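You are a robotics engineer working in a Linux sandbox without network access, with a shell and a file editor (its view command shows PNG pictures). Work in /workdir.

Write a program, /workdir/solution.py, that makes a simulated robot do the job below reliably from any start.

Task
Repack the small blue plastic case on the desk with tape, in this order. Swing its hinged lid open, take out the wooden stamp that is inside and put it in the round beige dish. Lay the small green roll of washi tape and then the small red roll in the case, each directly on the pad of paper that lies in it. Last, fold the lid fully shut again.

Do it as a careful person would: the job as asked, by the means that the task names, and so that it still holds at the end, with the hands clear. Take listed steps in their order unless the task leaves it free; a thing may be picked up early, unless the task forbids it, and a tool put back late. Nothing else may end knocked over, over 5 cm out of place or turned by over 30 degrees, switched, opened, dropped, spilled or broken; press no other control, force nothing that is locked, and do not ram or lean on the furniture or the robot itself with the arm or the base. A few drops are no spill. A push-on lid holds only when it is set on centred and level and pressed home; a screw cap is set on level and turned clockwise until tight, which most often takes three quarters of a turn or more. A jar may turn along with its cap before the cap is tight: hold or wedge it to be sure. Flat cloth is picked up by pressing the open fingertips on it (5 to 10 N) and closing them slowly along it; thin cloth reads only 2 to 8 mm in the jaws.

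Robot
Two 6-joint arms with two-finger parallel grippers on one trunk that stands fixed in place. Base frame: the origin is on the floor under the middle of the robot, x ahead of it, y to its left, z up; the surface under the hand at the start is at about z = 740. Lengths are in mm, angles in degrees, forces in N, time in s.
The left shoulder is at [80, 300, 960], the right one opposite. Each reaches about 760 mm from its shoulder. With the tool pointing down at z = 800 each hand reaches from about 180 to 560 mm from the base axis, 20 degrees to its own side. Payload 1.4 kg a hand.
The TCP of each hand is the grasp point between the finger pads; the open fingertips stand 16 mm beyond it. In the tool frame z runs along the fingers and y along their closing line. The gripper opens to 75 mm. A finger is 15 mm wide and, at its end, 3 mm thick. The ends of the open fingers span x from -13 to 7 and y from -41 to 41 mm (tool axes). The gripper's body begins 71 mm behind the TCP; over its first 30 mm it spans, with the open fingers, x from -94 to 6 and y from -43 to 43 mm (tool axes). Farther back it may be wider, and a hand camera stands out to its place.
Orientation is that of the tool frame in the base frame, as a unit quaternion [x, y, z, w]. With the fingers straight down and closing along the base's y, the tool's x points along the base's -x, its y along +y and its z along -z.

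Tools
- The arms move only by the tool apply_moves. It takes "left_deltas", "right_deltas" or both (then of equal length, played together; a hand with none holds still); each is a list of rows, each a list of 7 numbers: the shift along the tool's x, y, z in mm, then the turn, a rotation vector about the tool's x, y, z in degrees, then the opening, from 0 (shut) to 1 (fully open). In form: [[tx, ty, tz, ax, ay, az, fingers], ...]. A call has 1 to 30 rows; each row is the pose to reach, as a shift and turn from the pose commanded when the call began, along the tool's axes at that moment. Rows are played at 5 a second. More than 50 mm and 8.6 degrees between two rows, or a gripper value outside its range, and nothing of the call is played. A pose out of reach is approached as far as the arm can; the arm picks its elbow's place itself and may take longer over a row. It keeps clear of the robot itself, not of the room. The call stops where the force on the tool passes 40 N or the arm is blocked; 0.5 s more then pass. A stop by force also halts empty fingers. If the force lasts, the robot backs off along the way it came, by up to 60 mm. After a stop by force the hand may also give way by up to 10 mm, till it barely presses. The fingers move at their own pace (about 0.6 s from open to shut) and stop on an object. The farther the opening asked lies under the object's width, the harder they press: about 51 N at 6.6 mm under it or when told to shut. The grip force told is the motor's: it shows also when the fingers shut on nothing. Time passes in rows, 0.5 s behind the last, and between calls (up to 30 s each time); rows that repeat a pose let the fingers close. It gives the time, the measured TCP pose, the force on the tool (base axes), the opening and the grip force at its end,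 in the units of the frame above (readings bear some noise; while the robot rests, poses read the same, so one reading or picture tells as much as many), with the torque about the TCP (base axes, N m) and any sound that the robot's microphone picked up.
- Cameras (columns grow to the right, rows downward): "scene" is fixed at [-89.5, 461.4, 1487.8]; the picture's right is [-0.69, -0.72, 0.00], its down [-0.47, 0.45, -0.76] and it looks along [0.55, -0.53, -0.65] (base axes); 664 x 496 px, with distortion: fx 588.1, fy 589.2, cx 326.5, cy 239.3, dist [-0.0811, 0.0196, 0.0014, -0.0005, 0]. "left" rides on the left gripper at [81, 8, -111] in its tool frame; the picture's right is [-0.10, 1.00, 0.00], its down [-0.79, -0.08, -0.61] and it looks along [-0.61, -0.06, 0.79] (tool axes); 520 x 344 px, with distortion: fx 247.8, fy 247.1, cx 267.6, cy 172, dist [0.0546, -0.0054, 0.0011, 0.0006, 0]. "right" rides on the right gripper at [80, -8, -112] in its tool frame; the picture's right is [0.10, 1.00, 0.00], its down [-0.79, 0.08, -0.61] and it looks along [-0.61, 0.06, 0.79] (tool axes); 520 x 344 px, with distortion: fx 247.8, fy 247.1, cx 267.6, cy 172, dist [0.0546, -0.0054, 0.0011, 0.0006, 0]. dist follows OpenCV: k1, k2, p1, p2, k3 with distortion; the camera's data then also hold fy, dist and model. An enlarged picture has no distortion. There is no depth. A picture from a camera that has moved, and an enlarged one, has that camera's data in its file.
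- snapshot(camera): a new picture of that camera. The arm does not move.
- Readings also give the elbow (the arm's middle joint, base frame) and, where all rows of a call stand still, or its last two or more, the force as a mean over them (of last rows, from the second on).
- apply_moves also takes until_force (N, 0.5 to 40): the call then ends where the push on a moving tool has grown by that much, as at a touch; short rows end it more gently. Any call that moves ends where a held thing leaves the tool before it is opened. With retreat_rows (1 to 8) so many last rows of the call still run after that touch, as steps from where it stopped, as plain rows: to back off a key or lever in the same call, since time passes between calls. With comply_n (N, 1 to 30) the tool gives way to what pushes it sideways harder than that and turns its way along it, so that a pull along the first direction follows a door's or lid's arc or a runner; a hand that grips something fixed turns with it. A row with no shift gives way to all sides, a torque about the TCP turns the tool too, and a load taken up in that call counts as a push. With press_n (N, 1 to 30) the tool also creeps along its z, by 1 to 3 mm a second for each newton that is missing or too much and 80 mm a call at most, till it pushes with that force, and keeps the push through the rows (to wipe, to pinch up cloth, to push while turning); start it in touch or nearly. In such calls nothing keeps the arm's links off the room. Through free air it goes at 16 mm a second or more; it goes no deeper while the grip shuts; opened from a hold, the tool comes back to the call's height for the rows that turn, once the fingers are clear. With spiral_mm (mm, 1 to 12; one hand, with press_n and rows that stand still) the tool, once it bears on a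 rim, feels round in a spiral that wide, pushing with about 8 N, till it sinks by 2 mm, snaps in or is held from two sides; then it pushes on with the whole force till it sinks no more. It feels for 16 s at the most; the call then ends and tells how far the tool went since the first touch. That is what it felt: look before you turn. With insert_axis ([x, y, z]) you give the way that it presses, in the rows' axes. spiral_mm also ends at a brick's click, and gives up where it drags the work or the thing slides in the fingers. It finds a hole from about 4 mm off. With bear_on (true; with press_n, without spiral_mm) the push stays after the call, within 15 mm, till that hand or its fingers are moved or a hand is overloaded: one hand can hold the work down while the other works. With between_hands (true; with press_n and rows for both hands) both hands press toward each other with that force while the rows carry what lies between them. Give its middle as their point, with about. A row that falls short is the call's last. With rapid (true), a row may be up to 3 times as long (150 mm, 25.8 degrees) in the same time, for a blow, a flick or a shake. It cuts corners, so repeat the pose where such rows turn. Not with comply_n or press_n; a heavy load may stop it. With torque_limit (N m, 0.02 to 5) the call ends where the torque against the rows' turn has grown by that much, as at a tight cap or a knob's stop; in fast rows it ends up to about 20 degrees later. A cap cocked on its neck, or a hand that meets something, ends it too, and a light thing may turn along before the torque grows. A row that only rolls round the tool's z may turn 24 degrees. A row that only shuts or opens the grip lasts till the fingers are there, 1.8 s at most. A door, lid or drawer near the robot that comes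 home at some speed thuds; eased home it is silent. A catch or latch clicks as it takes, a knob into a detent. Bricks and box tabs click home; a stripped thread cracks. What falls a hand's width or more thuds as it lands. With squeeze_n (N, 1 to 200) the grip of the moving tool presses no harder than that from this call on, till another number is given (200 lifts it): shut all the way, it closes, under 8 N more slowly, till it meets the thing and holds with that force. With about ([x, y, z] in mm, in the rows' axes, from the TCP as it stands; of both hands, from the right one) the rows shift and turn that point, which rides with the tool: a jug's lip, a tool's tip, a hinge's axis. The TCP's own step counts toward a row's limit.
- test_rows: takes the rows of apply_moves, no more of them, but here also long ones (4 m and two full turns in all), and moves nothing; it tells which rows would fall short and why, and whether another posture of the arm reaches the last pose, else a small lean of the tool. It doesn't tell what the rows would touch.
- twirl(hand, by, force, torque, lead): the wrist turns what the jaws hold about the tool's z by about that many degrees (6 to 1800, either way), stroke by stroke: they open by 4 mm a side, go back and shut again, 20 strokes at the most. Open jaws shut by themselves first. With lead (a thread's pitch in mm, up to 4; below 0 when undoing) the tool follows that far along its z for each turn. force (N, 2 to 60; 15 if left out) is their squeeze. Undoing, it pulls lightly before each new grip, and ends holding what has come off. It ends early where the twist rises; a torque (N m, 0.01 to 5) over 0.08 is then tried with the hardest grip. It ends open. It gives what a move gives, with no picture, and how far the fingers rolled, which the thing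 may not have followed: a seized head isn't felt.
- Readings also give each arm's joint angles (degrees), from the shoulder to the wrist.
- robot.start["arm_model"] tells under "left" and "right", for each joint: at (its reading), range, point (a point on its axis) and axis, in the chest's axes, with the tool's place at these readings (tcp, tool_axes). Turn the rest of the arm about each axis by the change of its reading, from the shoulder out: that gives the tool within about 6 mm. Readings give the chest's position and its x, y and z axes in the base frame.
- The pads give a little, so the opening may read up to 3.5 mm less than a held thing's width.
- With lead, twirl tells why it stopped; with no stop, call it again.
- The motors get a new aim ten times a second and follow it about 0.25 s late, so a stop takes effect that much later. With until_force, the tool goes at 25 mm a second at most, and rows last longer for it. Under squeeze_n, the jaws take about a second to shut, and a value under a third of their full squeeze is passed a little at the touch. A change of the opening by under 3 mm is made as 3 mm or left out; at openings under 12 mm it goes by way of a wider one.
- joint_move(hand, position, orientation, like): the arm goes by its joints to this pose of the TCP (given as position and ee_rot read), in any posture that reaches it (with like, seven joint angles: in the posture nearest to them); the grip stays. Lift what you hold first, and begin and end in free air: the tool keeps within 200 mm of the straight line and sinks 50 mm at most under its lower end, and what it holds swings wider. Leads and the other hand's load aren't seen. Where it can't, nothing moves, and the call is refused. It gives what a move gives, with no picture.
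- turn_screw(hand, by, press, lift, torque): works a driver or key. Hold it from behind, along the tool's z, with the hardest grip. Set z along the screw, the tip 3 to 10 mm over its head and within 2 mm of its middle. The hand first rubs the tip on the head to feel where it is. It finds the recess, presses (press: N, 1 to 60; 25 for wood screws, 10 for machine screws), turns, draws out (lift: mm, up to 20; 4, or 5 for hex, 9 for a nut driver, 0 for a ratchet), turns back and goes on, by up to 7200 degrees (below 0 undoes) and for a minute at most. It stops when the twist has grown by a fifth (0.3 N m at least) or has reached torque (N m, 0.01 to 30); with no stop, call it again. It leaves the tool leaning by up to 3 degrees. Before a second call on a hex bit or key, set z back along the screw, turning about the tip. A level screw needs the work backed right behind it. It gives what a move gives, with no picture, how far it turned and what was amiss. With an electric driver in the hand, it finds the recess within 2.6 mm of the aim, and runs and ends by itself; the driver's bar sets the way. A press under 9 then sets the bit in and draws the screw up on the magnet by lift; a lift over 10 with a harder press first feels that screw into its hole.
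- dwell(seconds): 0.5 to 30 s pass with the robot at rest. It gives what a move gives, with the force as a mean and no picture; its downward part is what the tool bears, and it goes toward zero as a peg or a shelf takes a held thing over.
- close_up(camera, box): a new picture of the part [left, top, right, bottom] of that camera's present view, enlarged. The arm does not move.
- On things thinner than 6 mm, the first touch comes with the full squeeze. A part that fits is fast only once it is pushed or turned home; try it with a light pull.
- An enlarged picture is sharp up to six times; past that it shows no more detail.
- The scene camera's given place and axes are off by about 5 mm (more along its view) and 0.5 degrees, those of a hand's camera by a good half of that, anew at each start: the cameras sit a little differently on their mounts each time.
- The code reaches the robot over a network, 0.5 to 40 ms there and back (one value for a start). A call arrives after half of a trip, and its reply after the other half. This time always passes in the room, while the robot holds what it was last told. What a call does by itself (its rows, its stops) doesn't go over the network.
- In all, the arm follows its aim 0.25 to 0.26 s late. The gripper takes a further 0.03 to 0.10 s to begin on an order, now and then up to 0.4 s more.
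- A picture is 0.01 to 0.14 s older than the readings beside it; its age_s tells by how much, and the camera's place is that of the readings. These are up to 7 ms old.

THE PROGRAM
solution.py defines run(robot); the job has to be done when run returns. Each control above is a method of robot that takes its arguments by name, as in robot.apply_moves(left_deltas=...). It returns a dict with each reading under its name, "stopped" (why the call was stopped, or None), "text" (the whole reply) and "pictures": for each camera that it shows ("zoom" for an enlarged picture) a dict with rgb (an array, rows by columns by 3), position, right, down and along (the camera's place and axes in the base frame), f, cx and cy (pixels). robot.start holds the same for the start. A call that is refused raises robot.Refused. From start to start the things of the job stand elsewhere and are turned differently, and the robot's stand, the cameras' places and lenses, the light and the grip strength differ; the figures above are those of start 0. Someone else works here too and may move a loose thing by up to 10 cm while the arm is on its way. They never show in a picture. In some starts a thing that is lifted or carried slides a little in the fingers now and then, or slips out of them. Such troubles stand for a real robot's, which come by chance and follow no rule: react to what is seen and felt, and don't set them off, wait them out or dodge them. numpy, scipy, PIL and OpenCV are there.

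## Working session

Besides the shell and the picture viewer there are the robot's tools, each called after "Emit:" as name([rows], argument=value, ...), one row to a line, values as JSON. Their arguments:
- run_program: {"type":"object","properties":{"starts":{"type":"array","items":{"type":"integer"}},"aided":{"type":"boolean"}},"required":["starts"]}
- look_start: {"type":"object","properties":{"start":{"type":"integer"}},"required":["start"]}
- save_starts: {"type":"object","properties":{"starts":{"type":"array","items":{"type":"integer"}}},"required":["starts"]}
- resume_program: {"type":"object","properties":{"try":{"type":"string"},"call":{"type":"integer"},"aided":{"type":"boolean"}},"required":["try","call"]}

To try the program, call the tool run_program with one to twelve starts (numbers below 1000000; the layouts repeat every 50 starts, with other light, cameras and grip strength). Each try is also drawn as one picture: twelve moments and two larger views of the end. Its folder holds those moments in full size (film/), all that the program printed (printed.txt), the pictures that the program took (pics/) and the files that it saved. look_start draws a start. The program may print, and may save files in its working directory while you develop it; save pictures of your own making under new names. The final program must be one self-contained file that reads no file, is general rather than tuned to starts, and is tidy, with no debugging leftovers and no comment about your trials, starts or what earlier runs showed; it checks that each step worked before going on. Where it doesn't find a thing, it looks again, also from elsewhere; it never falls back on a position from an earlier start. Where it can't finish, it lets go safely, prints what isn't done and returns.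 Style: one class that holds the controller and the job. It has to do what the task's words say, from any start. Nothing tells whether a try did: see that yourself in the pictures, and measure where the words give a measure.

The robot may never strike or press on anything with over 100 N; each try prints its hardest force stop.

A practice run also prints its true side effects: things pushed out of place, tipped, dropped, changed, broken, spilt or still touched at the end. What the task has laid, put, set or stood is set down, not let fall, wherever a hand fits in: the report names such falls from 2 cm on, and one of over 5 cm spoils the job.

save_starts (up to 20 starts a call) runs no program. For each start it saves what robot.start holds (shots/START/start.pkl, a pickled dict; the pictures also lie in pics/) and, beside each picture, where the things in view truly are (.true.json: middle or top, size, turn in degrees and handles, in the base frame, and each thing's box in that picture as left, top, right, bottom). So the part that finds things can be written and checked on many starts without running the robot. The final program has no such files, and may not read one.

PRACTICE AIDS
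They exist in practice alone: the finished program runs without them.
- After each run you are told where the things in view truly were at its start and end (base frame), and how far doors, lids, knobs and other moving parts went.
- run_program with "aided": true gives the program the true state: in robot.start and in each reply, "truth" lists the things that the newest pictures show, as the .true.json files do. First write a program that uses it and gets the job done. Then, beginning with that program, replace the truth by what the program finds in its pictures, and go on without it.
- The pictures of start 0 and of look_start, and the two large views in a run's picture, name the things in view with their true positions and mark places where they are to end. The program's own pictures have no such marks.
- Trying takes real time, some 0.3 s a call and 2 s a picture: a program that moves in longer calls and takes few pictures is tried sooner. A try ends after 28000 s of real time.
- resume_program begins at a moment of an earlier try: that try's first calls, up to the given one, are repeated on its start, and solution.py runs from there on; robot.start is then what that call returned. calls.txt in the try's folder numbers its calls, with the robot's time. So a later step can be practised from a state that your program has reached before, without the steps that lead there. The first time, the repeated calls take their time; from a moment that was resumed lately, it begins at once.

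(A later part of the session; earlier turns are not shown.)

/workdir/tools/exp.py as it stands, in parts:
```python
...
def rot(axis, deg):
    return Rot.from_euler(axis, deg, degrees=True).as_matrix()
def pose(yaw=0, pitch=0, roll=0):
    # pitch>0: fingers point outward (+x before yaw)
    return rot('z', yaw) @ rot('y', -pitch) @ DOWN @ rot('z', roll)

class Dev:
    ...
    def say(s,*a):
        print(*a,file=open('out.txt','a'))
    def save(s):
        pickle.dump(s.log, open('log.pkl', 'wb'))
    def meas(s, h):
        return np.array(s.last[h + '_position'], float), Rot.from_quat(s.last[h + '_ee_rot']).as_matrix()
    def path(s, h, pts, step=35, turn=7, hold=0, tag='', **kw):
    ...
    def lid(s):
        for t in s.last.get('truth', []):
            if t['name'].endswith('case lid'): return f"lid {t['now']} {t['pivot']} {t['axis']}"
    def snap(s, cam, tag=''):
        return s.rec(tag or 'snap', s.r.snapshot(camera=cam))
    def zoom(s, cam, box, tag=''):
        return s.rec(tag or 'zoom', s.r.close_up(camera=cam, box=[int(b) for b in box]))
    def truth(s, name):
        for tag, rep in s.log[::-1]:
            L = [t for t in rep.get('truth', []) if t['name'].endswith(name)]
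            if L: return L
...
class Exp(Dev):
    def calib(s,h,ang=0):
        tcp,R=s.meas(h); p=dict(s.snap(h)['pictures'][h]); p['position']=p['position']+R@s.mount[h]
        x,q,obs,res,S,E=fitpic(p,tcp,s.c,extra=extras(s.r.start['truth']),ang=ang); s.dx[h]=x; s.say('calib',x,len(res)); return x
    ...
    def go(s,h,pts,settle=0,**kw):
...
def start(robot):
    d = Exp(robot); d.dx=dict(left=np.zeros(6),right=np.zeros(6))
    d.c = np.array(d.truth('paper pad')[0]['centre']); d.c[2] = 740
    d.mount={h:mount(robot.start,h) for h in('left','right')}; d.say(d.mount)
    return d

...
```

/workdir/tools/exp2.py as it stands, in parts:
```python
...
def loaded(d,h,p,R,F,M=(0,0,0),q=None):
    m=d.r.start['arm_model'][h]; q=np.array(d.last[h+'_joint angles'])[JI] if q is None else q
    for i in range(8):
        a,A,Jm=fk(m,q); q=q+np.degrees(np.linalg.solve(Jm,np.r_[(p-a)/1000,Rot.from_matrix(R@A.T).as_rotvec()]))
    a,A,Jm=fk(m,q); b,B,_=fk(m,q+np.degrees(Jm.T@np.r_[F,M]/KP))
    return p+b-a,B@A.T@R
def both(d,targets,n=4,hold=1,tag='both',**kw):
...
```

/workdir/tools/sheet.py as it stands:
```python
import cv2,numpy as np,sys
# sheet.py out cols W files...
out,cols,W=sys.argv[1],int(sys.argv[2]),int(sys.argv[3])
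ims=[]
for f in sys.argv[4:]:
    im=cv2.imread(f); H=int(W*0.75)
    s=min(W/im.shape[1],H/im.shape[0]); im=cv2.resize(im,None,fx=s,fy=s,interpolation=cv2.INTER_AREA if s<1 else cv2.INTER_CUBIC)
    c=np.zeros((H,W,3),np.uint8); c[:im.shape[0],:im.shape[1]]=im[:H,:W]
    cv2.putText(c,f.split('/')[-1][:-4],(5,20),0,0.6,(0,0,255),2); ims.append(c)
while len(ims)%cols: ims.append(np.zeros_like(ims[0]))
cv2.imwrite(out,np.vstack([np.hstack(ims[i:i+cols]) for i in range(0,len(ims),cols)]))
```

```bash
cd /workdir; cat runs/014_start3/out.txt | cut -c1-170; P=runs/014_start3/pics; python3 tools/sheet.py view/a.png 3 520 $(ls $P/*_right.png | tail -n 4) $(ls $P/*_scene.png | tail -n 1)  $(ls $P/*_left.png | sed -n '6p;7p;10p;$p')
```

```text
{'left': array([ 5. ,  0.2, -4. ]), 'right': array([ 2.8, -2.1, -2.8])}
 r 2.6 cmd [345. -30. 870.] err [-3.5 -1.8  0.2] F [-4.0, -3.3, -1.8] w 75.0 0.0 lid -0.0 [532.0, 20.0, 797.0] [0.0, 1.0, 0.0]
      at [-118.5  -51.8  130.2] want [-115  -50  130]
calib [-1.7 -2.3  0.7 -0.4 -0.9  0.9] 206
 r 4.6 cmd [347. -88. 829.] err [-0.7  2.  -2.2] F [3.8, 3.3, -0.4] w 52.9 0.0 lid -0.0 [532.0, 20.0, 797.0] [0.0, 1.0, 0.0]
      at [-115.7 -108.    87.8] want [-115 -110   90]
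calib [-2.1 -0.3 -1.2 -0.8 -1.2  0.2] 188
 r 7.2 cmd [347. -80. 841.] err [-0.2  0.1 -2.2] F [1.8, 1.5, -0.5] w 0.0 40.1 lid -0.0 [532.0, 20.0, 797.0] [0.0, 1.0, 0.0]
      at [-115.2  -99.9   97.8] want [-115 -100  100]
calib [  2.1 -12.2  12.1  -0.4   3.2   0.1] 92
 r 9.8 cmd [353. -58. 798.] err [-2.3 -1.3 -1.6] F [-1.3, 0.2, 3.0] w 0.0 39.8 lid -0.0 [532.0, 20.0, 797.0] [0.0, 1.0, 0.0]
      at [-107.3  -91.3   68.4] want [-105  -90   70]
 l 13.2 cmd [350.  20. 845.] err [ 1.6 -1.6  6.2] F [1.0, 0.3, 2.0] w 60.1 0.0 lid -0.0 [532.0, 20.0, 797.0] [0.0, 1.0, 0.0]
      at [-108.4   -1.6  111.2] want [-110    0  105]
calib [-4.6 -5.2  5.6 -1.3 -2.1  1.8] 206
 l 14.4 cmd [360.  25. 819.] err [ 0.1 -0.3  3.3] F [-0.5, -1.4, 2.0] w 60.1 0.0 lid -0.0 [532.0, 20.0, 797.0] [0.0, 1.0, 0.0]
      at [-104.9   -0.3   88.3] want [-105    0   85]
calib [-5.4 -6.1  4.8 -1.2 -2.3  1.5] 158
 l 15.6 cmd [368.  26. 796.] err [-0.4 -0.8  4. ] F [-1.5, 1.0, 1.7] w 60.1 0.0 lid -0.0 [532.0, 20.0, 797.0] [0.0, 1.0, 0.0]
settle l 16.6 cmd [369.  27. 792.] err [ 1.  -2.4  5.6] F [-0.7, -0.8, 2.3] w 60.1 0.0 lid -0.0 [532.0, 20.0, 797.0] [0.0, 1.0, 0.0]
settle l 17.5 cmd [367.  29. 791.] err [ 0.2 -1.5  4.6] F [0.3, -1.7, 2.0] w 60.1 0.0 lid -0.0 [532.0, 20.0, 797.0] [0.0, 1.0, 0.0]
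      at [-97.8   0.9  59.9] want [-97   0  61]
 l 19.2 cmd [379.  26. 796.] err [-1.7 -1.1  2.4] F [-3.7, 2.6, 0.5] w 60.1 0.2 lid -0.0 [532.0, 20.0, 797.0] [0.0, 1.0, 0.0]
settle l 20.1 cmd [381.  27. 794.] err [-3.4 -0.2  1.4] F [-3.2, 1.2, 1.0] w 60.1 0.0 lid -0.0 [532.0, 20.0, 797.0] [0.0, 1.0, 0.0]
settle l 21.0 cmd [382.  26. 795.] err [-4.6  0.4  0.8] F [-4.2, 1.9, 0.4] w 60.1 0.1 lid -0.0 [533.0, 20.0, 797.0] [0.0, 1.0, 0.0]
      at [-87.7   0.6  60.3] want [-86.5   0.   61. ]
 l 22.7 cmd [382.  26. 795.] err [-4.3 -0.1  1. ] F [-2.2, 3.2, 1.1] w 39.1 52.9 lid 0.0 [533.0, 20.0, 797.0] [0.01, 1.0, 0.0]
 r 24.0 cmd [365. -13. 774.] err [-0.3 -1.2  0. ] F [-0.4, -1.4, 4.3] w 0.0 40.0 lid 0.0 [533.0, 20.0, 797.0] [0.01, 1.0, 0.0]
      at [-93.4 -46.8  46.5] want [-93.1 -45.6  46.5]
 r 25.6 cmd [378. -13. 774.] err [-0.8  0.2  1.7] F [-2.2, -1.2, 1.3] w 0.0 40.3 lid 0.0 [533.0, 20.0, 797.0] [0.01, 1.0, 0.0]
settle r 26.5 cmd [379. -14. 773.] err [0.1 0.4 2.8] F [-1.3, -1.0, 2.1] w 0.0 40.1 lid 0.0 [533.0, 20.0, 797.0] [0.01, 1.0, 0.0]
      at [-79.1 -45.3  47.5] want [-80.1 -45.6  46.5]
P3 L0 27.8 None lid 0.0 [534.0, 20.0, 797.0] [0.01, 1.0, 0.0]
     l [-89.3  -1.6  60. ] F [2.7, -0.6, 1.0] M [-0.03, 0.02, 0.04] w 39.1 cmd-meas [-15.   5.  -9.] [ 1.5  3.5 -1.6]
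     r [-77.4 -45.8  47. ] F [-2.0, -0.7, -2.7] M [0.01, -0.01, 0.01] w 0.0 cmd-meas [13. -3. 12.] [ 1.  -2.9 -2.3]
P6 L2 29.2 None lid 0.0 [534.0, 20.0, 797.0] [0.01, 1.0, 0.0]
     l [-90.1  -1.8  60.1] F [5.9, -1.2, -0.3] M [-0.02, 0.02, 0.15] w 39.1 cmd-meas [-25.   3. -11.] [ 1.8  5.3 -3.2]
     r [-76.9 -47.1  46.6] F [-5.1, 1.1, 1.3] M [-0.01, 0.04, 0.1] w 0.0 cmd-meas [24. -8. 16.] [ 0.7 -4.5 -4.8]
P9 L5 30.5 None lid 0.1 [533.0, 19.0, 797.0] [0.01, 1.0, 0.0]
     l [-91.   -2.9  60.3] F [7.2, -1.1, 0.4] M [0.06, -0.15, 0.2] w 39.1 cmd-meas [-31.  -3.  -8.] [ 0.8  6.1 -4.4]
     r [-77.1 -57.5  33.3] F [-7.9, 0.4, -0.1] M [0.06, -0.07, 0.09] w 0.0 cmd-meas [ 28. -11.  17.] [ 0.4 -5.3 -5.6]
P12 L8 31.8 stopped in row 4 (left hand): the held thing left the tool; the commanded pose is now the measured one lid -0.0 [551.0, 31.0, 797.0] [-0.17, 0.99, 0.0] stoppe
     l [-126.1  -13.    53.1] F [0.7, -1.0, -2.4] M [-0.06, -0.12, 0.1] w 0.0 cmd-meas [-2.  0.  3.] [-0.2  0.6 -0.5]
     r [-51.9 -82.3  32.3] F [-2.2, -0.7, -0.2] M [-0.02, 0.07, 0.08] w 0.0 cmd-meas [6. 0. 7.] [ 0.7 -1.6 -0.8]
```

View /workdir/view/a.png

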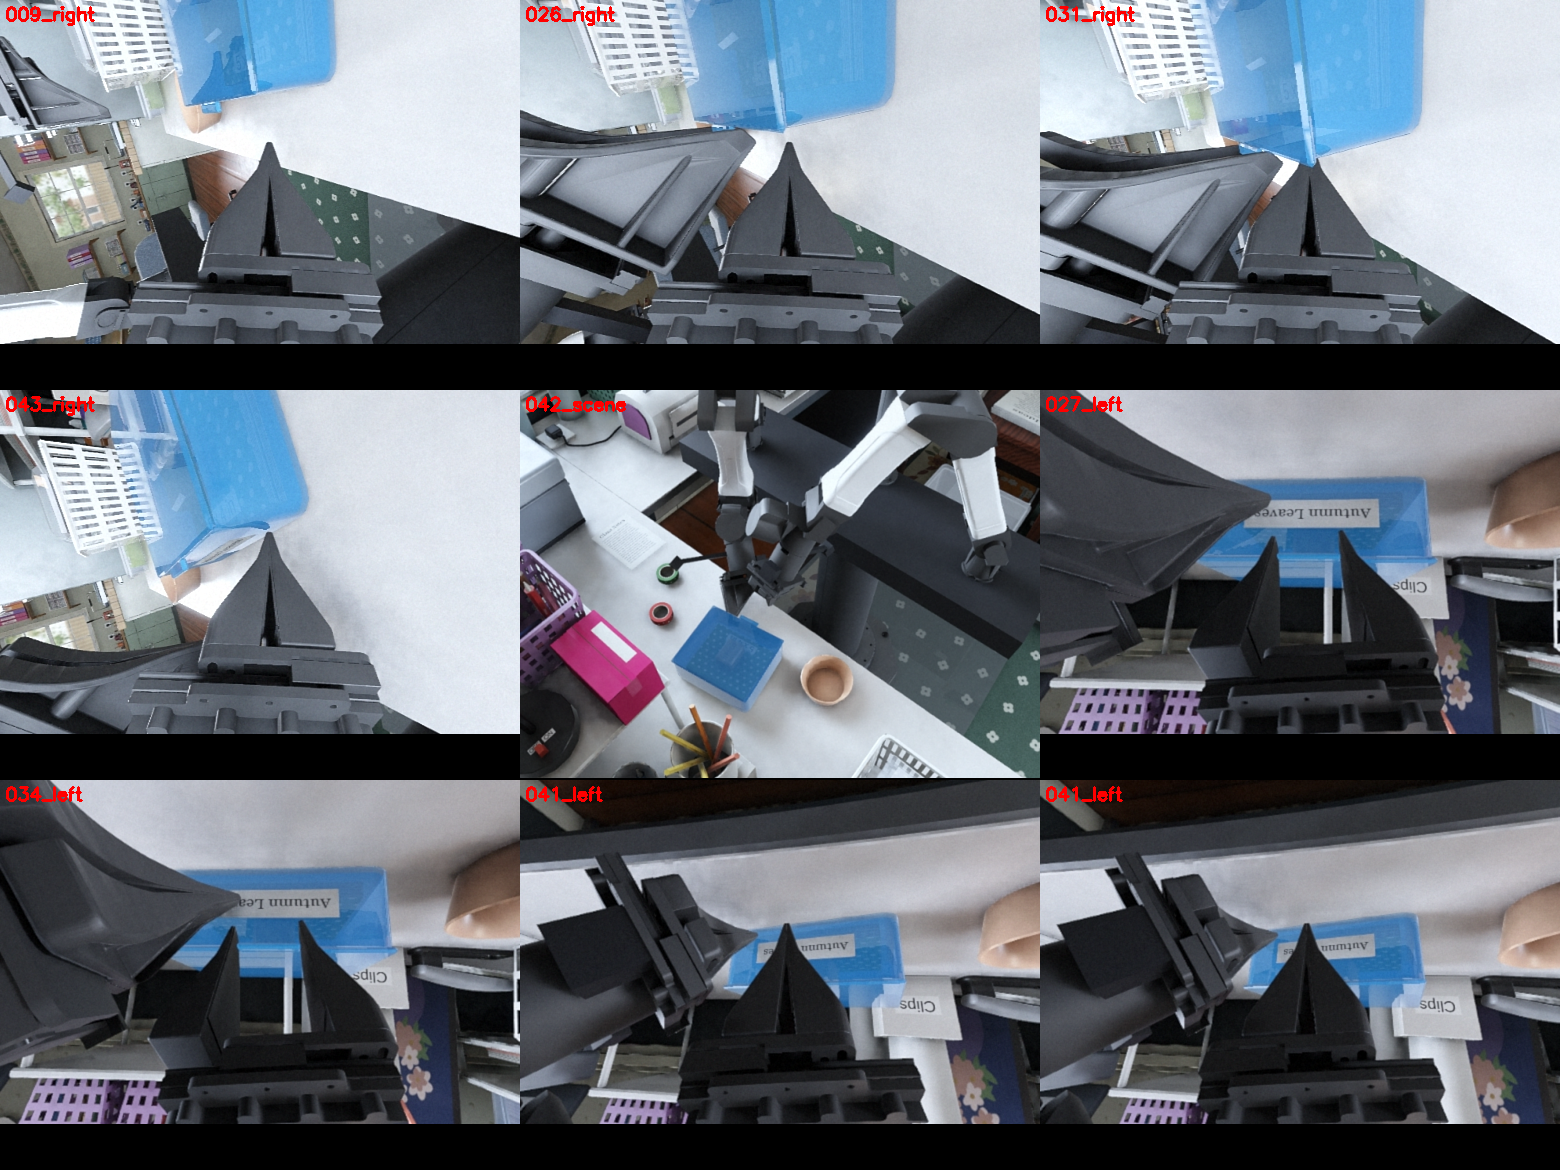

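```bash
cd /workdir; cat tools/exp.py tools/exp2.py > solution.py; cat >> solution.py <<'E'

def run(robot):
    d = start(robot)
    h='right'; Rr=rot('y',-10)@pose(62,46)
    d.go(h,[([-115,-50,130],pose(15,25))],hold=2); d.calib(h)
    d.go(h,[([-115,-110,90],pose(45,40))],hold=2); d.calib(h)
    def tcp(A): return np.array(A)-Rr@[-5,37.5,16]
    d.go(h,[(tcp([-95,-85,45]),Rr,1.)],hold=2); d.snap(h)
    h='left'; R=rot('x',-5)@pose(0,35)
    d.go(h,[([-110,40,150],pose(-20,20)),([-110,0,105],R,0.8)],hold=2); d.calib(h)
    d.go(h,[([-105,0,85],R,0.8)],hold=2); d.calib(h)
    T=np.array([-70.5,0,53])-R@[-5.3,0,16]
    d.go(h,[(T+[-10,0,0],R,0.8)],hold=2,settle=2)
    d.go(h,[(T,R,0.8)],hold=2,settle=2,step=4); d.snap(h)
    d.path(h,[(d.cmd[h][0],None,0.)],hold=4); d.snap(h); d.zoom(h,[200,120,335,210])
    yh=-58
    d.go('right',[(tcp([-82,yh,38]),Rr,1.)],hold=2,settle=2); d.snap('right'); d.snap('left')
    d.go('right',[(tcp([-72,yh,38]),Rr,1.)],hold=2,settle=1,step=6); d.snap('right'); d.snap('scene')
    L0,R0=d.meas('left'),d.meas('right')
    tipr=R0[1]@[-5,37.5,16]/1000; tipl=(np.array([-74,0,57.5])-T)/1000
    for P,L in ((3,0),(6,1),(9,2),(12,3),(12,5),(12,7),(12,9),(14,11),(16,13),(18,15),(20,17),(21,20),(22,23)):
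        D=max(L-1,0)
        Fr=np.array([P,0,-D]); Fl=np.array([-P,0,L])
        Ml=np.array([yh*max(L-2,0),0,yh*P])/1000
        r=both(d,dict(left=(*loaded(d,'left',*L0,Fl,Ml+np.cross(tipl,Fl)),0),right=(*loaded(d,'right',*R0,Fr,np.cross(tipr,Fr)),1)),n=2,hold=1,tag=f'P{P} L{L}')
        d.snap('left')
        if d.truth('case lid')[0]['now']>3 or r['stopped']: break
    d.snap('scene'); d.snap('right')
    d.save()
E
```

```text
(no output)
```

Emit:
run_program(starts=[3], aided=true)

```text
start 3: the program ran to its end; ended at 38 s after 56 calls; force stops 0; side effects: project case is still touched; project case lid is still touched; rubber stamp does not stay where it was left; project case does not stay where it was left; picture: runs/015_start3/film.png
truly, at the start (base frame, mm): autumn leaves project case lid middle [459.0, 20.0, 798.0], turned to -0.0 degrees (shut 0.0, open 170.0); rubber stamp middle [460.0, 20.0, 771.0], turned -180.0 degrees; sorting dish middle [399.0, 187.0, 758.0], turned 163.0 degrees; washi tape middle [410.0, -233.0, 747.0], turned -90.0 degrees; paper pad middle [460.0, 20.0, 750.0], turned -90.0 degrees; washi tape middle [489.0, -167.0, 747.0], turned 136.0 degrees; class card middle [400.0, -380.0, 741.0], turned -180.0 degrees; sequin packet middle [536.0, 435.0, 875.0], turned 179.0 degrees; sequin packet middle [532.0, 437.0, 846.0], turned 180.0 degrees; sequin packet middle [536.0, 436.0, 817.0], turned 178.0 degrees; basket middle [535.0, 440.0, 802.0], turned -90.0 degrees; sequin packet middle [531.0, 443.0, 788.0], turned -179.0 degrees; sequin packet middle [532.0, 439.0, 759.0], turned -178.0 degrees; stapler arm middle [635.0, 289.0, 781.0], turned to -0.0 degrees (shut 0.0, open 9.0);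 stapler middle [635.0, 290.0, 756.0], turned -100.0 degrees; coloured pencil middle [648.0, 164.0, 910.0], turned -176.0 degrees
truly, at the end (base frame, mm): autumn leaves project case lid middle [463.0, 20.0, 804.0], turned to 2.3 degrees (shut 0.0, open 170.0); rubber stamp middle [465.0, 20.0, 774.0], turned -178.0 degrees; sorting dish middle [399.0, 187.0, 758.0], turned 163.0 degrees; washi tape middle [410.0, -233.0, 747.0], turned -90.0 degrees; paper pad middle [466.0, 20.0, 753.0], turned -88.0 degrees; washi tape middle [489.0, -167.0, 747.0], turned 136.0 degrees; project case middle [465.0, 20.0, 771.0], turned -89.0 degrees; gel pen middle [655.0, -159.0, 979.0], turned -31.0 degrees; clips carton middle [660.0, 150.0, 785.0], turned -90.0 degrees; class card middle [400.0, -380.0, 741.0], turned -180.0 degrees; coloured pencil middle [646.0, 148.0, 910.0], turned -117.0 degrees; gem box middle [665.0, -15.0, 982.0], turned -90.0 degrees; pen cup middle [660.0, 155.0, 890.0], turned 180.0 degrees; coloured pencil middle [658.0, 140.0, 910.0], turned -56.0 degrees; coloured pencil middle [648.0, 164.0, 910.0], turned -176.0 degrees; gel pen middle [698.0, -127.0, 963.0], turned 75.0 degrees
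truly, parts that move: autumn leaves project case lid turns from 0 (shut) to 170 (open) degrees: -0 at the start, -0 to 2.3 on the way, 2.3 at the end; stapler arm turns from 0 (shut) to 9 (open) degrees: -0 at the start, -0 to -0 on the way, -0 at the end
```

```bash
cd /workdir; cat runs/015_start3/out.txt | tail -n +9 | cut -c1-170; P=runs/015_start3/pics; python3 tools/sheet.py view/a.png 3 520 $(ls $P/*_right.png | tail -n 3) $(ls $P/*_scene.png | tail -n 1) $P/*zoom.png $(ls $P/*_left.png | sed -n '6p;7p;10p;$p')
```

```text
      at [ -69.6 -113.8   60.1] want [ -70.6 -115.8   56.9]
 l 9.6 cmd [350.  20. 845.] err [ 0.2 -1.   5. ] F [0.8, -0.1, 2.2] w 60.1 0.1 lid -0.0 [532.0, 20.0, 797.0] [0.0, 1.0, 0.0]
      at [-109.8   -1.   110. ] want [-110    0  105]
calib [-4.2 -4.8  5.3 -1.2 -2.   1.6] 197
 l 10.8 cmd [359.  25. 820.] err [-2.4 -0.6  2.5] F [-1.9, 1.2, 0.1] w 60.1 0.0 lid -0.0 [532.0, 20.0, 797.0] [0.0, 1.0, 0.0]
      at [-107.4   -0.6   87.5] want [-105    0   85]
calib [-4.7 -6.3  4.4 -1.2 -2.3  1.6] 173
 l 12.0 cmd [371.  27. 799.] err [-1.4  1.7  2. ] F [-2.5, 1.5, 1.1] w 60.1 0.1 lid -0.0 [532.0, 20.0, 797.0] [0.0, 1.0, 0.0]
settle l 12.9 cmd [372.  25. 797.] err [-2.7  2.2  0.9] F [-2.5, 3.7, 0.8] w 60.1 0.1 lid -0.0 [532.0, 20.0, 797.0] [0.0, 1.0, 0.0]
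settle l 13.8 cmd [373.  25. 798.] err [-1.6  0.9  1.3] F [-2.6, 2.1, 0.8] w 60.1 0.0 lid -0.0 [532.0, 20.0, 797.0] [0.0, 1.0, 0.0]
      at [-92.9  -0.5  63.3] want [-94.    0.9  63. ]
 l 15.2 cmd [381.  27. 799.] err [-2.7 -0.6  2.4] F [-4.0, 2.5, 0.2] w 60.1 0.1 lid -0.0 [532.0, 20.0, 797.0] [0.0, 1.0, 0.0]
settle l 16.1 cmd [383.  28. 796.] err [-5.2 -0.3  2.1] F [-4.1, 2.4, 0.6] w 60.1 0.1 lid -0.0 [533.0, 20.0, 797.0] [0.0, 1.0, 0.0]
settle l 17.0 cmd [386.  27. 796.] err [-5.5  0.6  0.6] F [-2.9, 2.3, 0.1] w 60.1 0.0 lid 0.0 [535.0, 20.0, 797.0] [0.0, 1.0, 0.0]
      at [-84.3   1.7  61.4] want [-84.    0.9  63. ]
 l 18.7 cmd [386.  27. 796.] err [-4.4  0.4  0.8] F [-3.1, -0.1, 1.2] w 39.1 52.7 lid 0.0 [536.0, 20.0, 797.0] [0.01, 1.0, 0.0]
 r 19.9 cmd [404. -68. 791.] err [-2.  -1.4  0.3] F [-2.5, -2.0, 2.1] w 75.0 0.1 lid 0.0 [536.0, 20.0, 797.0] [0.01, 1.0, 0.0]
settle r 20.8 cmd [406. -67. 791.] err [-0.6 -1.1  0.8] F [-1.9, -3.5, 2.2] w 75.0 0.0 lid 0.0 [536.0, 20.0, 797.0] [0.01, 1.0, 0.0]
      at [-56.3 -88.5  50.5] want [-57.6 -88.8  49.9]
 r 22.1 cmd [414. -68. 791.] err [-0.4  1.2  1.9] F [-4.5, -0.3, 1.3] w 75.0 0.0 lid -0.0 [536.0, 20.0, 797.0] [0.01, 1.0, 0.0]
settle r 23.0 cmd [415. -69. 789.] err [-0.8  0.8  1.3] F [-2.8, -1.5, 1.0] w 75.0 0.0 lid -0.0 [536.0, 20.0, 797.0] [0.01, 1.0, 0.0]
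      at [-48.1 -89.2  49.4] want [-47.6 -88.8  49.9]
P3 L0 24.2 None lid -0.0 [536.0, 20.0, 797.0] [0.01, 1.0, 0.0]
     l [-85.8  -0.4  61.2] F [3.8, -2.6, 1.1] M [0.12, 0.04, 0.1] w 39.1 cmd-meas [-17.   5.  -9.] [ 1.5  3.9 -2. ]
     r [-43.3 -89.4  52. ] F [-3.4, -0.7, -0.6] M [0.02, 0.02, 0.1] w 75.0 cmd-meas [16. -1. 11.] [ 0.4 -3.4 -1.4]
P6 L1 25.3 None lid 0.0 [536.0, 20.0, 797.0] [0.01, 1.0, 0.0]
     l [-87.   -0.4  61.6] F [6.0, -1.4, 0.7] M [-0.03, -0.06, 0.28] w 39.1 cmd-meas [-33.   7. -14.] [ 2.4  7.  -4.1]
     r [-42.4 -90.2  52.6] F [-7.7, -0.4, 0.3] M [0.05, -0.13, 0.17] w 75.0 cmd-meas [35. -3. 26.] [ 0.9 -7.8 -3.3]
P9 L2 26.4 None lid 0.0 [536.0, 20.0, 797.0] [0.01, 1.0, 0.0]
     l [-88.1   0.3  60.6] F [8.2, -2.1, -0.3] M [0.16, 0.03, 0.5] w 39.1 cmd-meas [-48.   8. -17.] [ 3.1 10.  -6.1]
     r [-41.5 -90.5  52.8] F [-9.3, -0.3, -0.3] M [0.03, -0.04, 0.21] w 75.0 cmd-meas [50. -8. 36.] [  0.6 -11.2  -5.6]
P12 L3 27.6 None lid 0.0 [536.0, 21.0, 797.0] [0.01, 1.0, 0.0]
     l [-89.5   0.1  60.6] F [10.2, 0.1, -0.3] M [-0.04, -0.11, 0.61] w 39.1 cmd-meas [-63.   9. -20.] [ 3.6 13.2 -7.7]
     r [-40.3 -91.1  53.2] F [-10.5, -0.3, 2.0] M [0.01, 0.22, 0.35] w 75.0 cmd-meas [ 63. -14.  47.] [  0.3 -14.4  -7.9]
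P12 L5 28.7 None lid 0.1 [536.0, 21.0, 797.0] [0.0, 1.0, 0.0]
     l [-89.3  -0.3  61. ] F [9.0, 0.8, -0.5] M [0.08, -0.1, 0.56] w 39.1 cmd-meas [-56.   0. -13.] [ 1.6 11.3 -7.6]
     r [-40.5 -91.4  52.8] F [-10.4, 0.2, 3.6] M [0.13, 0.25, 0.33] w 75.0 cmd-meas [ 57. -19.  35.] [ -1.3 -12.5  -8.2]
P12 L7 29.9 None lid 0.1 [536.0, 21.0, 797.0] [0.0, 1.0, 0.0]
     l [-89.1  -1.   61.5] F [9.2, 0.3, -0.2] M [0.06, -0.05, 0.59] w 39.1 cmd-meas [-49.  -8.  -7.] [-0.2  9.6 -7.6]
     r [-40.8 -91.6  52.1] F [-10.9, 0.2, 4.3] M [0.2, 0.21, 0.35] w 75.0 cmd-meas [ 51. -24.  24.] [ -3.  -10.7  -8.3]
P12 L9 31.0 None lid 0.2 [536.0, 22.0, 797.0] [-0.01, 1.0, 0.0]
     l [-88.4  -3.2  62.4] F [11.4, -2.2, -1.9] M [0.31, 0.06, 0.55] w 39.1 cmd-meas [-42. -14.   0.] [-1.5  8.  -7.4]
     r [-40.9 -92.9  51.1] F [-10.4, -0.6, 7.1] M [0.32, 0.29, 0.41] w 75.0 cmd-meas [ 44. -28.  13.] [-4.4 -8.9 -8.3]
P14 L11 32.1 None lid 2.2 [536.0, 21.0, 802.0] [-0.02, 1.0, 0.0]
     l [-88.9  -5.4  67.5] F [10.3, 1.0, -6.9] M [0.21, 0.2, 0.59] w 39.1 cmd-meas [-48. -17.  -2.] [-1.8  8.9 -8.4]
     r [-38.9 -96.1  49.4] F [-13.4, -0.2, 7.8] M [0.64, 0.07, 0.47] w 75.0 cmd-meas [ 48. -33.  14.] [-5.1 -9.5 -9.3]
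P16 L13 33.2 None lid 2.2 [536.0, 21.0, 802.0] [-0.02, 1.0, 0.0]
     l [-89.3  -5.7  67.6] F [14.2, 0.5, -7.5] M [0.32, 0.17, 0.69] w 39.1 cmd-meas [-54. -22.   1.] [-2.7  9.8 -9.7]
     r [-38.5 -96.5  49.2] F [-14.7, -1.3, 9.9] M [0.69, 0.23, 0.55] w 75.0 cmd-meas [ 52. -41.  14.] [ -6.6 -10.4 -11. ]
P18 L15 34.4 None lid 2.2 [536.0, 21.0, 802.0] [-0.02, 1.0, 0.0]
     l [-90.   -5.7  67.5] F [14.9, 1.3, -10.3] M [0.28, 0.16, 0.72] w 39.1 cmd-meas [-59. -27.   4.] [ -3.7  10.7 -10.8]
     r [-38.3 -96.6  49.2] F [-15.2, -1.5, 10.5] M [0.94, 0.26, 0.74] w 75.0 cmd-meas [ 57. -49.  14.] [ -7.9 -11.2 -12.6]
P20 L17 35.5 None lid 2.2 [536.0, 22.0, 802.0] [-0.02, 1.0, 0.0]
     l [-90.4  -6.   67.6] F [17.2, -0.2, -11.1] M [0.53, 0.27, 0.78] w 39.1 cmd-meas [-65. -31.   7.] [ -4.6  11.6 -12.1]
     r [-37.9 -97.4  49. ] F [-17.2, -0.5, 12.8] M [0.97, 0.29, 0.72] w 75.0 cmd-meas [ 61. -57.  14.] [ -9.3 -12.1 -14.2]
P21 L20 36.6 None lid 2.3 [536.0, 22.0, 803.0] [-0.02, 1.0, 0.0]
     l [-90.   -7.2  68.5] F [18.7, -1.0, -13.3] M [0.65, 0.28, 1.01] w 39.1 cmd-meas [-62. -41.  16.] [ -6.7  10.4 -12.6]
     r [-37.8 -97.8  48.5] F [-20.1, -1.3, 15.7] M [1.14, 0.29, 0.79] w 75.0 cmd-meas [ 55. -66.   4.] [-11.9 -10.6 -15. ]
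P22 L23 37.8 None lid 2.3 [536.0, 22.0, 803.0] [-0.03, 1.0, 0.0]
     l [-90.   -7.5  68.8] F [17.5, 2.7, -16.3] M [0.45, 0.28, 0.87] w 39.1 cmd-meas [-59. -51.  26.] [ -8.9   9.1 -13.3]
     r [-37.7 -98.5  48.2] F [-18.5, -0.2, 17.3] M [1.39, 0.43, 0.92] w 75.0 cmd-meas [ 49. -75.  -6.] [-14.4  -9.  -15.7]
```

View /workdir/view/a.png

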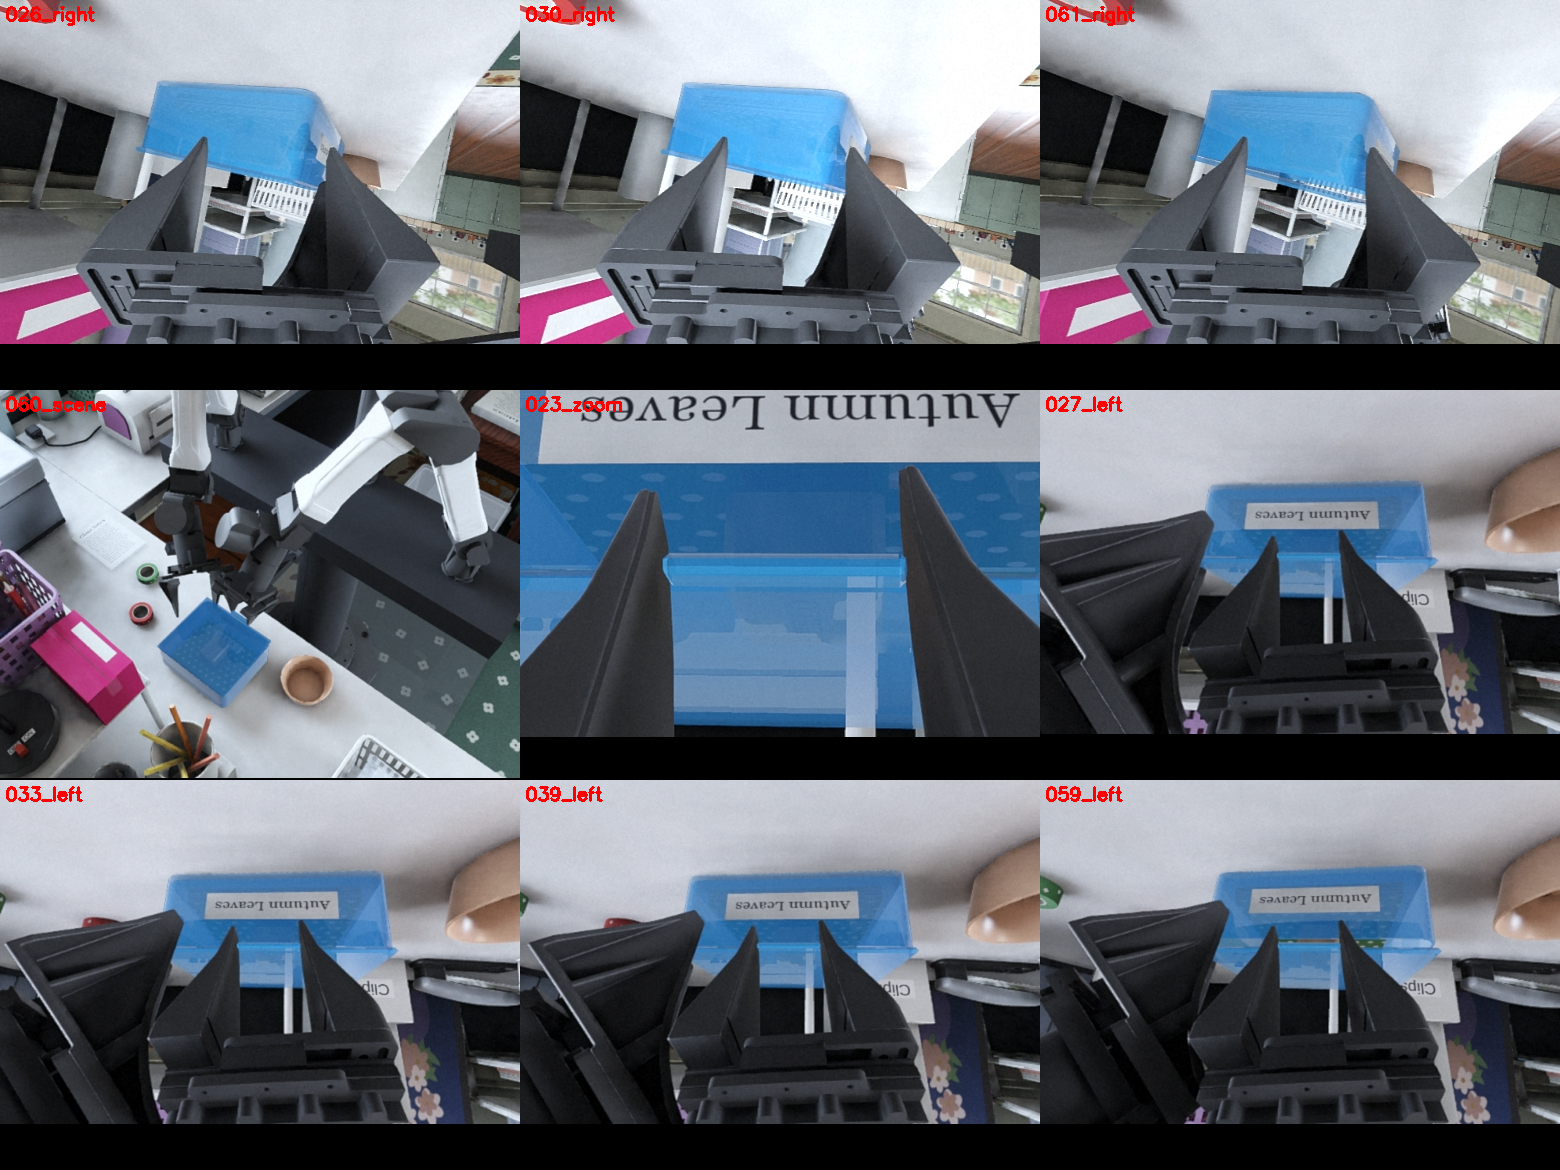

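```bash
cd /workdir; cat tools/exp.py tools/exp2.py > solution.py; cat >> solution.py <<'E'

def run(robot):
    d = start(robot)
    h='left'; R=pose(0,35)
    d.go(h,[([-110,40,150],pose(-20,20)),([-110,0,105],R,0.8)],hold=2); d.calib(h)
    for zt,xb in ((56,-71.5),(50,-71.5),(42,-72.5),(32,-73.5)):
        d.c=np.array(d.truth('case lid')[0]['pivot'])-[72,0,57]
        d.go(h,[([-105,0,85],R,0.8)],hold=2); d.calib(h)
        T=np.array([xb,0,zt])-R@[-5.3,0,16]
        d.go(h,[(T+[-10,0,0],R,0.8)],hold=2,settle=2)
        d.go(h,[(T,R,0.8)],hold=2,settle=2,step=4)
        p=d.cmd[h][0]
        d.path(h,[(p,None,0.)],hold=4,squeeze_n=20); d.snap(h); d.zoom(h,[200,110,335,200]); d.say('pivot',d.lid())
        d.path(h,[(p+[2,0,25],None,0.)],hold=2,step=8)
        for S in (12,8,6,4,3,2,1):
            r=d.path(h,[(d.cmd[h][0],None,0.)],hold=6,squeeze_n=S); d.snap(h); z=d.truth('case lid')[0]['centre'][2]
            d.say('##',zt,S,r['left_grip_force'],r['left_width'],z)
            if z<799.5: break
        d.path(h,[(p+[-5,0,0],None,d.grip[h])],hold=1,step=8)
        d.path(h,[(p+[-5,0,0],None,0.8)],hold=2,squeeze_n=200); d.snap(h)
    d.save()
E
```

```text
(no output)
```

Emit:
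run_program(starts=[3], aided=true)

```text
start 3: the program ran to its end; ended at 117 s after 114 calls; force stops 0; side effects: project case lid is still touched; picture: runs/016_start3/film.png
truly, at the start (base frame, mm): autumn leaves project case lid middle [459.0, 20.0, 798.0], turned to -0.0 degrees (shut 0.0, open 170.0); rubber stamp middle [460.0, 20.0, 771.0], turned -180.0 degrees; sorting dish middle [399.0, 187.0, 758.0], turned 163.0 degrees; washi tape middle [410.0, -233.0, 747.0], turned -90.0 degrees; paper pad middle [460.0, 20.0, 750.0], turned -90.0 degrees; washi tape middle [489.0, -167.0, 747.0], turned 136.0 degrees; class card middle [400.0, -380.0, 741.0], turned -180.0 degrees; sequin packet middle [536.0, 435.0, 875.0], turned 179.0 degrees; sequin packet middle [532.0, 437.0, 846.0], turned 180.0 degrees; sequin packet middle [536.0, 436.0, 817.0], turned 178.0 degrees; basket middle [535.0, 440.0, 802.0], turned -90.0 degrees; sequin packet middle [531.0, 443.0, 788.0], turned -179.0 degrees; sequin packet middle [532.0, 439.0, 759.0], turned -178.0 degrees; stapler arm middle [635.0, 289.0, 781.0], turned to -0.0 degrees (shut 0.0, open 9.0); stapler middle [635.0, 290.0, 756.0], turned -100.0 degrees; coloured pencil middle [648.0, 164.0, 910.0], turned -176.0 degrees
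truly, at the end (base frame, mm): autumn leaves project case lid middle [449.0, 32.0, 798.0], turned to -0.0 degrees (shut 0.0, open 170.0); rubber stamp middle [450.0, 32.0, 771.0], turned -180.0 degrees; sorting dish middle [399.0, 187.0, 758.0], turned 163.0 degrees; washi tape middle [410.0, -233.0, 747.0], turned -90.0 degrees; paper pad middle [450.0, 32.0, 750.0], turned -90.0 degrees; washi tape middle [489.0, -167.0, 747.0], turned 136.0 degrees; project case middle [450.0, 32.0, 768.0], turned -90.0 degrees; class card middle [400.0, -380.0, 741.0], turned -180.0 degrees; gel pen middle [670.0, -268.0, 1006.0], turned 180.0 degrees; gel pen middle [655.0, -159.0, 979.0], turned -31.0 degrees; gel pen middle [667.0, -190.0, 1006.0], turned -177.0 degrees; clips carton middle [660.0, 150.0, 785.0], turned -90.0 degrees; basket middle [700.0, -300.0, 997.0], turned -90.0 degrees; gel pen middle [671.0, -155.0, 1006.0], turned -180.0 degrees; coloured pencil middle [646.0, 148.0, 910.0], turned -117.0 degrees; pen cup middle [660.0, 155.0, 890.0], turned 180.0 degrees
truly, parts that move: autumn leaves project case lid turns from 0 (shut) to 170 (open) degrees: -0 at the start, -0 to -0 on the way, -0 at the end; stapler arm turns from 0 (shut) to 9 (open) degrees: -0 at the start, -0 to -0 on the way, -0 at the end
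```

```bash
cd /workdir; cat runs/016_start3/out.txt | grep -E '##|pivot|  at|STOP' | cut -c1-170; P=runs/016_start3/pics; python3 tools/sheet.py view/a.png 2 520 $P/*zoom.png
```

```text
      at [-109.8   -0.6  110.2] want [-110    0  105]
      at [-105.2    0.6   89.4] want [-105    0   85]
      at [-93.5  -1.6  67. ] want [-95.    0.   66.1]
      at [-85.7  -0.2  65.2] want [-85.    0.   66.1]
pivot lid -0.0 [534.0, 20.0, 797.0] [0.0, 1.0, 0.0]
## 56 12 15.9 39.5 804.0
## 56 8 11.4 39.7 804.0
## 56 6 6.1 39.9 804.0
## 56 4 5.2 39.9 804.0
## 56 3 5.6 39.9 804.0
## 56 2 6.2 39.9 804.0
## 56 1 5.5 39.9 804.0
      at [-104.9   -0.7   81.8] want [-105    0   85]
      at [-94.6   0.3  59.6] want [-95.    0.   60.1]
      at [-85.8   0.8  60. ] want [-85.    0.   60.1]
pivot lid -0.0 [532.0, 23.0, 797.0] [0.0, 1.0, 0.0]
## 50 12 15.8 39.7 803.0
## 50 8 11.1 39.7 803.0
## 50 6 6.1 39.9 803.0
## 50 4 6.0 39.9 803.0
## 50 3 5.3 39.9 803.0
## 50 2 6.1 39.9 803.0
## 50 1 5.1 39.9 803.0
      at [-104.7   -1.5   82.2] want [-105    0   85]
      at [-95.   -0.6  51.9] want [-96.    0.   52.1]
      at [-86.6   0.3  51.5] want [-86.    0.   52.1]
pivot lid -0.0 [528.0, 25.0, 797.0] [0.0, 1.0, 0.0]
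## 42 12 15.8 39.5 803.0
## 42 8 11.3 39.7 803.0
## 42 6 6.1 39.9 804.0
## 42 4 5.8 39.9 804.0
## 42 3 6.4 39.9 804.0
## 42 2 6.4 39.9 804.0
## 42 1 5.4 39.9 803.0
      at [-104.9   -1.8   82.8] want [-105    0   85]
      at [-96.3   0.8  41.6] want [-97.    0.   42.1]
      at [-87.8   0.7  42.6] want [-87.    0.   42.1]
pivot lid -0.0 [526.0, 28.0, 797.0] [0.0, 1.0, 0.0]
## 32 12 15.6 38.4 804.0
## 32 8 11.9 38.6 805.0
## 32 6 6.3 38.9 805.0
## 32 4 6.4 38.9 805.0
## 32 3 6.1 38.9 805.0
## 32 2 5.7 38.9 804.0
## 32 1 5.0 38.9 804.0
```

View /workdir/view/a.png

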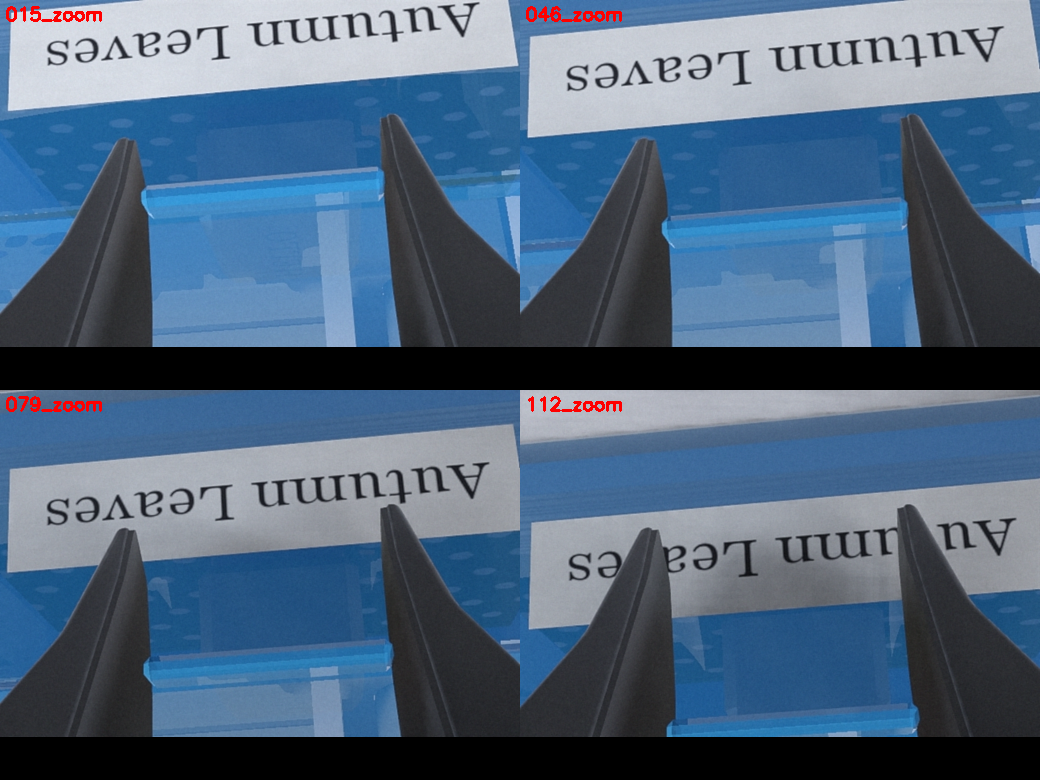

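```bash
cd /workdir; cat tools/exp.py tools/exp2.py > solution.py; cat >> solution.py <<'E'

def run(robot):
    d = start(robot)
    d.go('right',[([-115,-50,130],pose(15,25))],hold=2); d.calib('right')
    d.go('right',[([-115,-110,90],pose(45,40))],hold=2); d.calib('right')
    d.go('right',[([-20,-125,80],pose(90,45),0)],hold=2)
    d.go('left',[([-115,50,130],pose(-15,25))],hold=2); d.calib('left')
    d.go('left',[([-115,110,90],pose(-45,40))],hold=2); d.calib('left')
    d.go('left',[([-20,125,80],pose(-90,45),0)],hold=2)
    for Rl,Rr in ((pose(-90,45),pose(65,45)),(pose(-90,55,80),pose(90,52))):
        d.snap('scene'); d.c=np.array(d.truth('case lid')[0]['pivot'])-[72,0,57]
        for h,R,s in (('left',Rl,1),('right',Rr,-1)):
            d.go(h,[(np.array([0,s*100,60])-16*R[:,2],R,0)],hold=1)
            d.go(h,[(np.array([0,s*84,46])-16*R[:,2],R,0)],hold=2,settle=1)
        L0,R0=d.meas('left'),d.meas('right')
        for P,D in ((4,0),(8,0),(12,0),(12,2),(12,4),(12,6),(12,8),(12,10),(12,12),(12,14),(12,16),(6,6),(0,0)):
            Fr=np.array([0,P,-D]); Fl=np.array([0,-P,-D])
            r=both(d,dict(left=(*loaded(d,'left',*L0,Fl,np.cross(.016*L0[1][:,2],Fl)),0),right=(*loaded(d,'right',*R0,Fr,np.cross(.016*R0[1][:,2],Fr)),0)),n=3,hold=1,tag=f'P{P} D{D}')
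            if r['stopped']: return d.save()
            if P==12 and D==4: d.snap('left'); d.snap('right')
        for h,R,s in (('left',Rl,1),('right',Rr,-1)):
            d.go(h,[(np.array([0,s*110,70])-16*R[:,2],R,0)],hold=1)
    d.save()
E
```

```text
(no output)
```

Emit:
run_program(starts=[7], aided=true)

```text
start 7: the program ran to its end; ended at 68 s after 58 calls; force stops 0; side effects: project case is still touched; picture: runs/017_start7/film.png
truly, at the start (base frame, mm): autumn leaves project case lid middle [459.0, -30.0, 798.0], turned to -0.0 degrees (shut 0.0, open 170.0); rubber stamp middle [460.0, -30.0, 771.0], turned -180.0 degrees; sorting dish middle [366.0, 309.0, 758.0], turned -75.0 degrees; washi tape middle [420.0, -322.0, 747.0], turned -137.0 degrees; paper pad middle [460.0, -30.0, 750.0], turned -90.0 degrees; washi tape middle [562.0, -321.0, 747.0], turned 113.0 degrees; sequin packet middle [536.0, 385.0, 875.0], turned 179.0 degrees; sequin packet middle [532.0, 387.0, 846.0], turned 180.0 degrees; sequin packet middle [536.0, 386.0, 817.0], turned 178.0 degrees; sequin packet middle [531.0, 393.0, 788.0], turned -179.0 degrees; basket middle [535.0, 390.0, 802.0], turned -90.0 degrees; class card middle [400.0, -430.0, 741.0], turned -180.0 degrees; sequin packet middle [532.0, 389.0, 759.0], turned -178.0 degrees; stapler arm middle [635.0, 239.0, 781.0], turned to -0.0 degrees (shut 0.0, open 9.0); stapler middle [635.0, 240.0, 756.0], turned -100.0 degrees; gel pen middle [655.0, -209.0, 979.0], turned -31.0 degrees
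truly, at the end (base frame, mm): autumn leaves project case lid middle [456.0, -27.0, 798.0], turned to -0.0 degrees (shut 0.0, open 170.0); rubber stamp middle [457.0, -26.0, 771.0], turned -173.0 degrees; sorting dish middle [366.0, 309.0, 758.0], turned -75.0 degrees; washi tape middle [420.0, -322.0, 747.0], turned -137.0 degrees; paper pad middle [457.0, -26.0, 750.0], turned -83.0 degrees; washi tape middle [562.0, -321.0, 747.0], turned 113.0 degrees; project case middle [457.0, -27.0, 768.0], turned -83.0 degrees; clips carton middle [660.0, 100.0, 785.0], turned -90.0 degrees; pen cup middle [660.0, 105.0, 890.0], turned 180.0 degrees; coloured pencil middle [646.0, 98.0, 910.0], turned -117.0 degrees; coloured pencil middle [648.0, 114.0, 910.0], turned -176.0 degrees; coloured pencil middle [658.0, 90.0, 910.0], turned -56.0 degrees; stapler middle [635.0, 240.0, 756.0], turned -100.0 degrees; coloured pencil middle [662.0, 120.0, 910.0], turned 124.0 degrees; coloured pencil middle [672.0, 96.0, 910.0], turned 4.0 degrees; stapler arm middle [635.0, 239.0, 781.0], turned to -0.0 degrees (shut 0.0, open 9.0)
truly, parts that move: autumn leaves project case lid turns from 0 (shut) to 170 (open) degrees: -0 at the start, -0 to -0 on the way, -0 at the end; stapler arm turns from 0 (shut) to 9 (open) degrees: -0 at the start, -0 to -0 on the way, -0 at the end
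```

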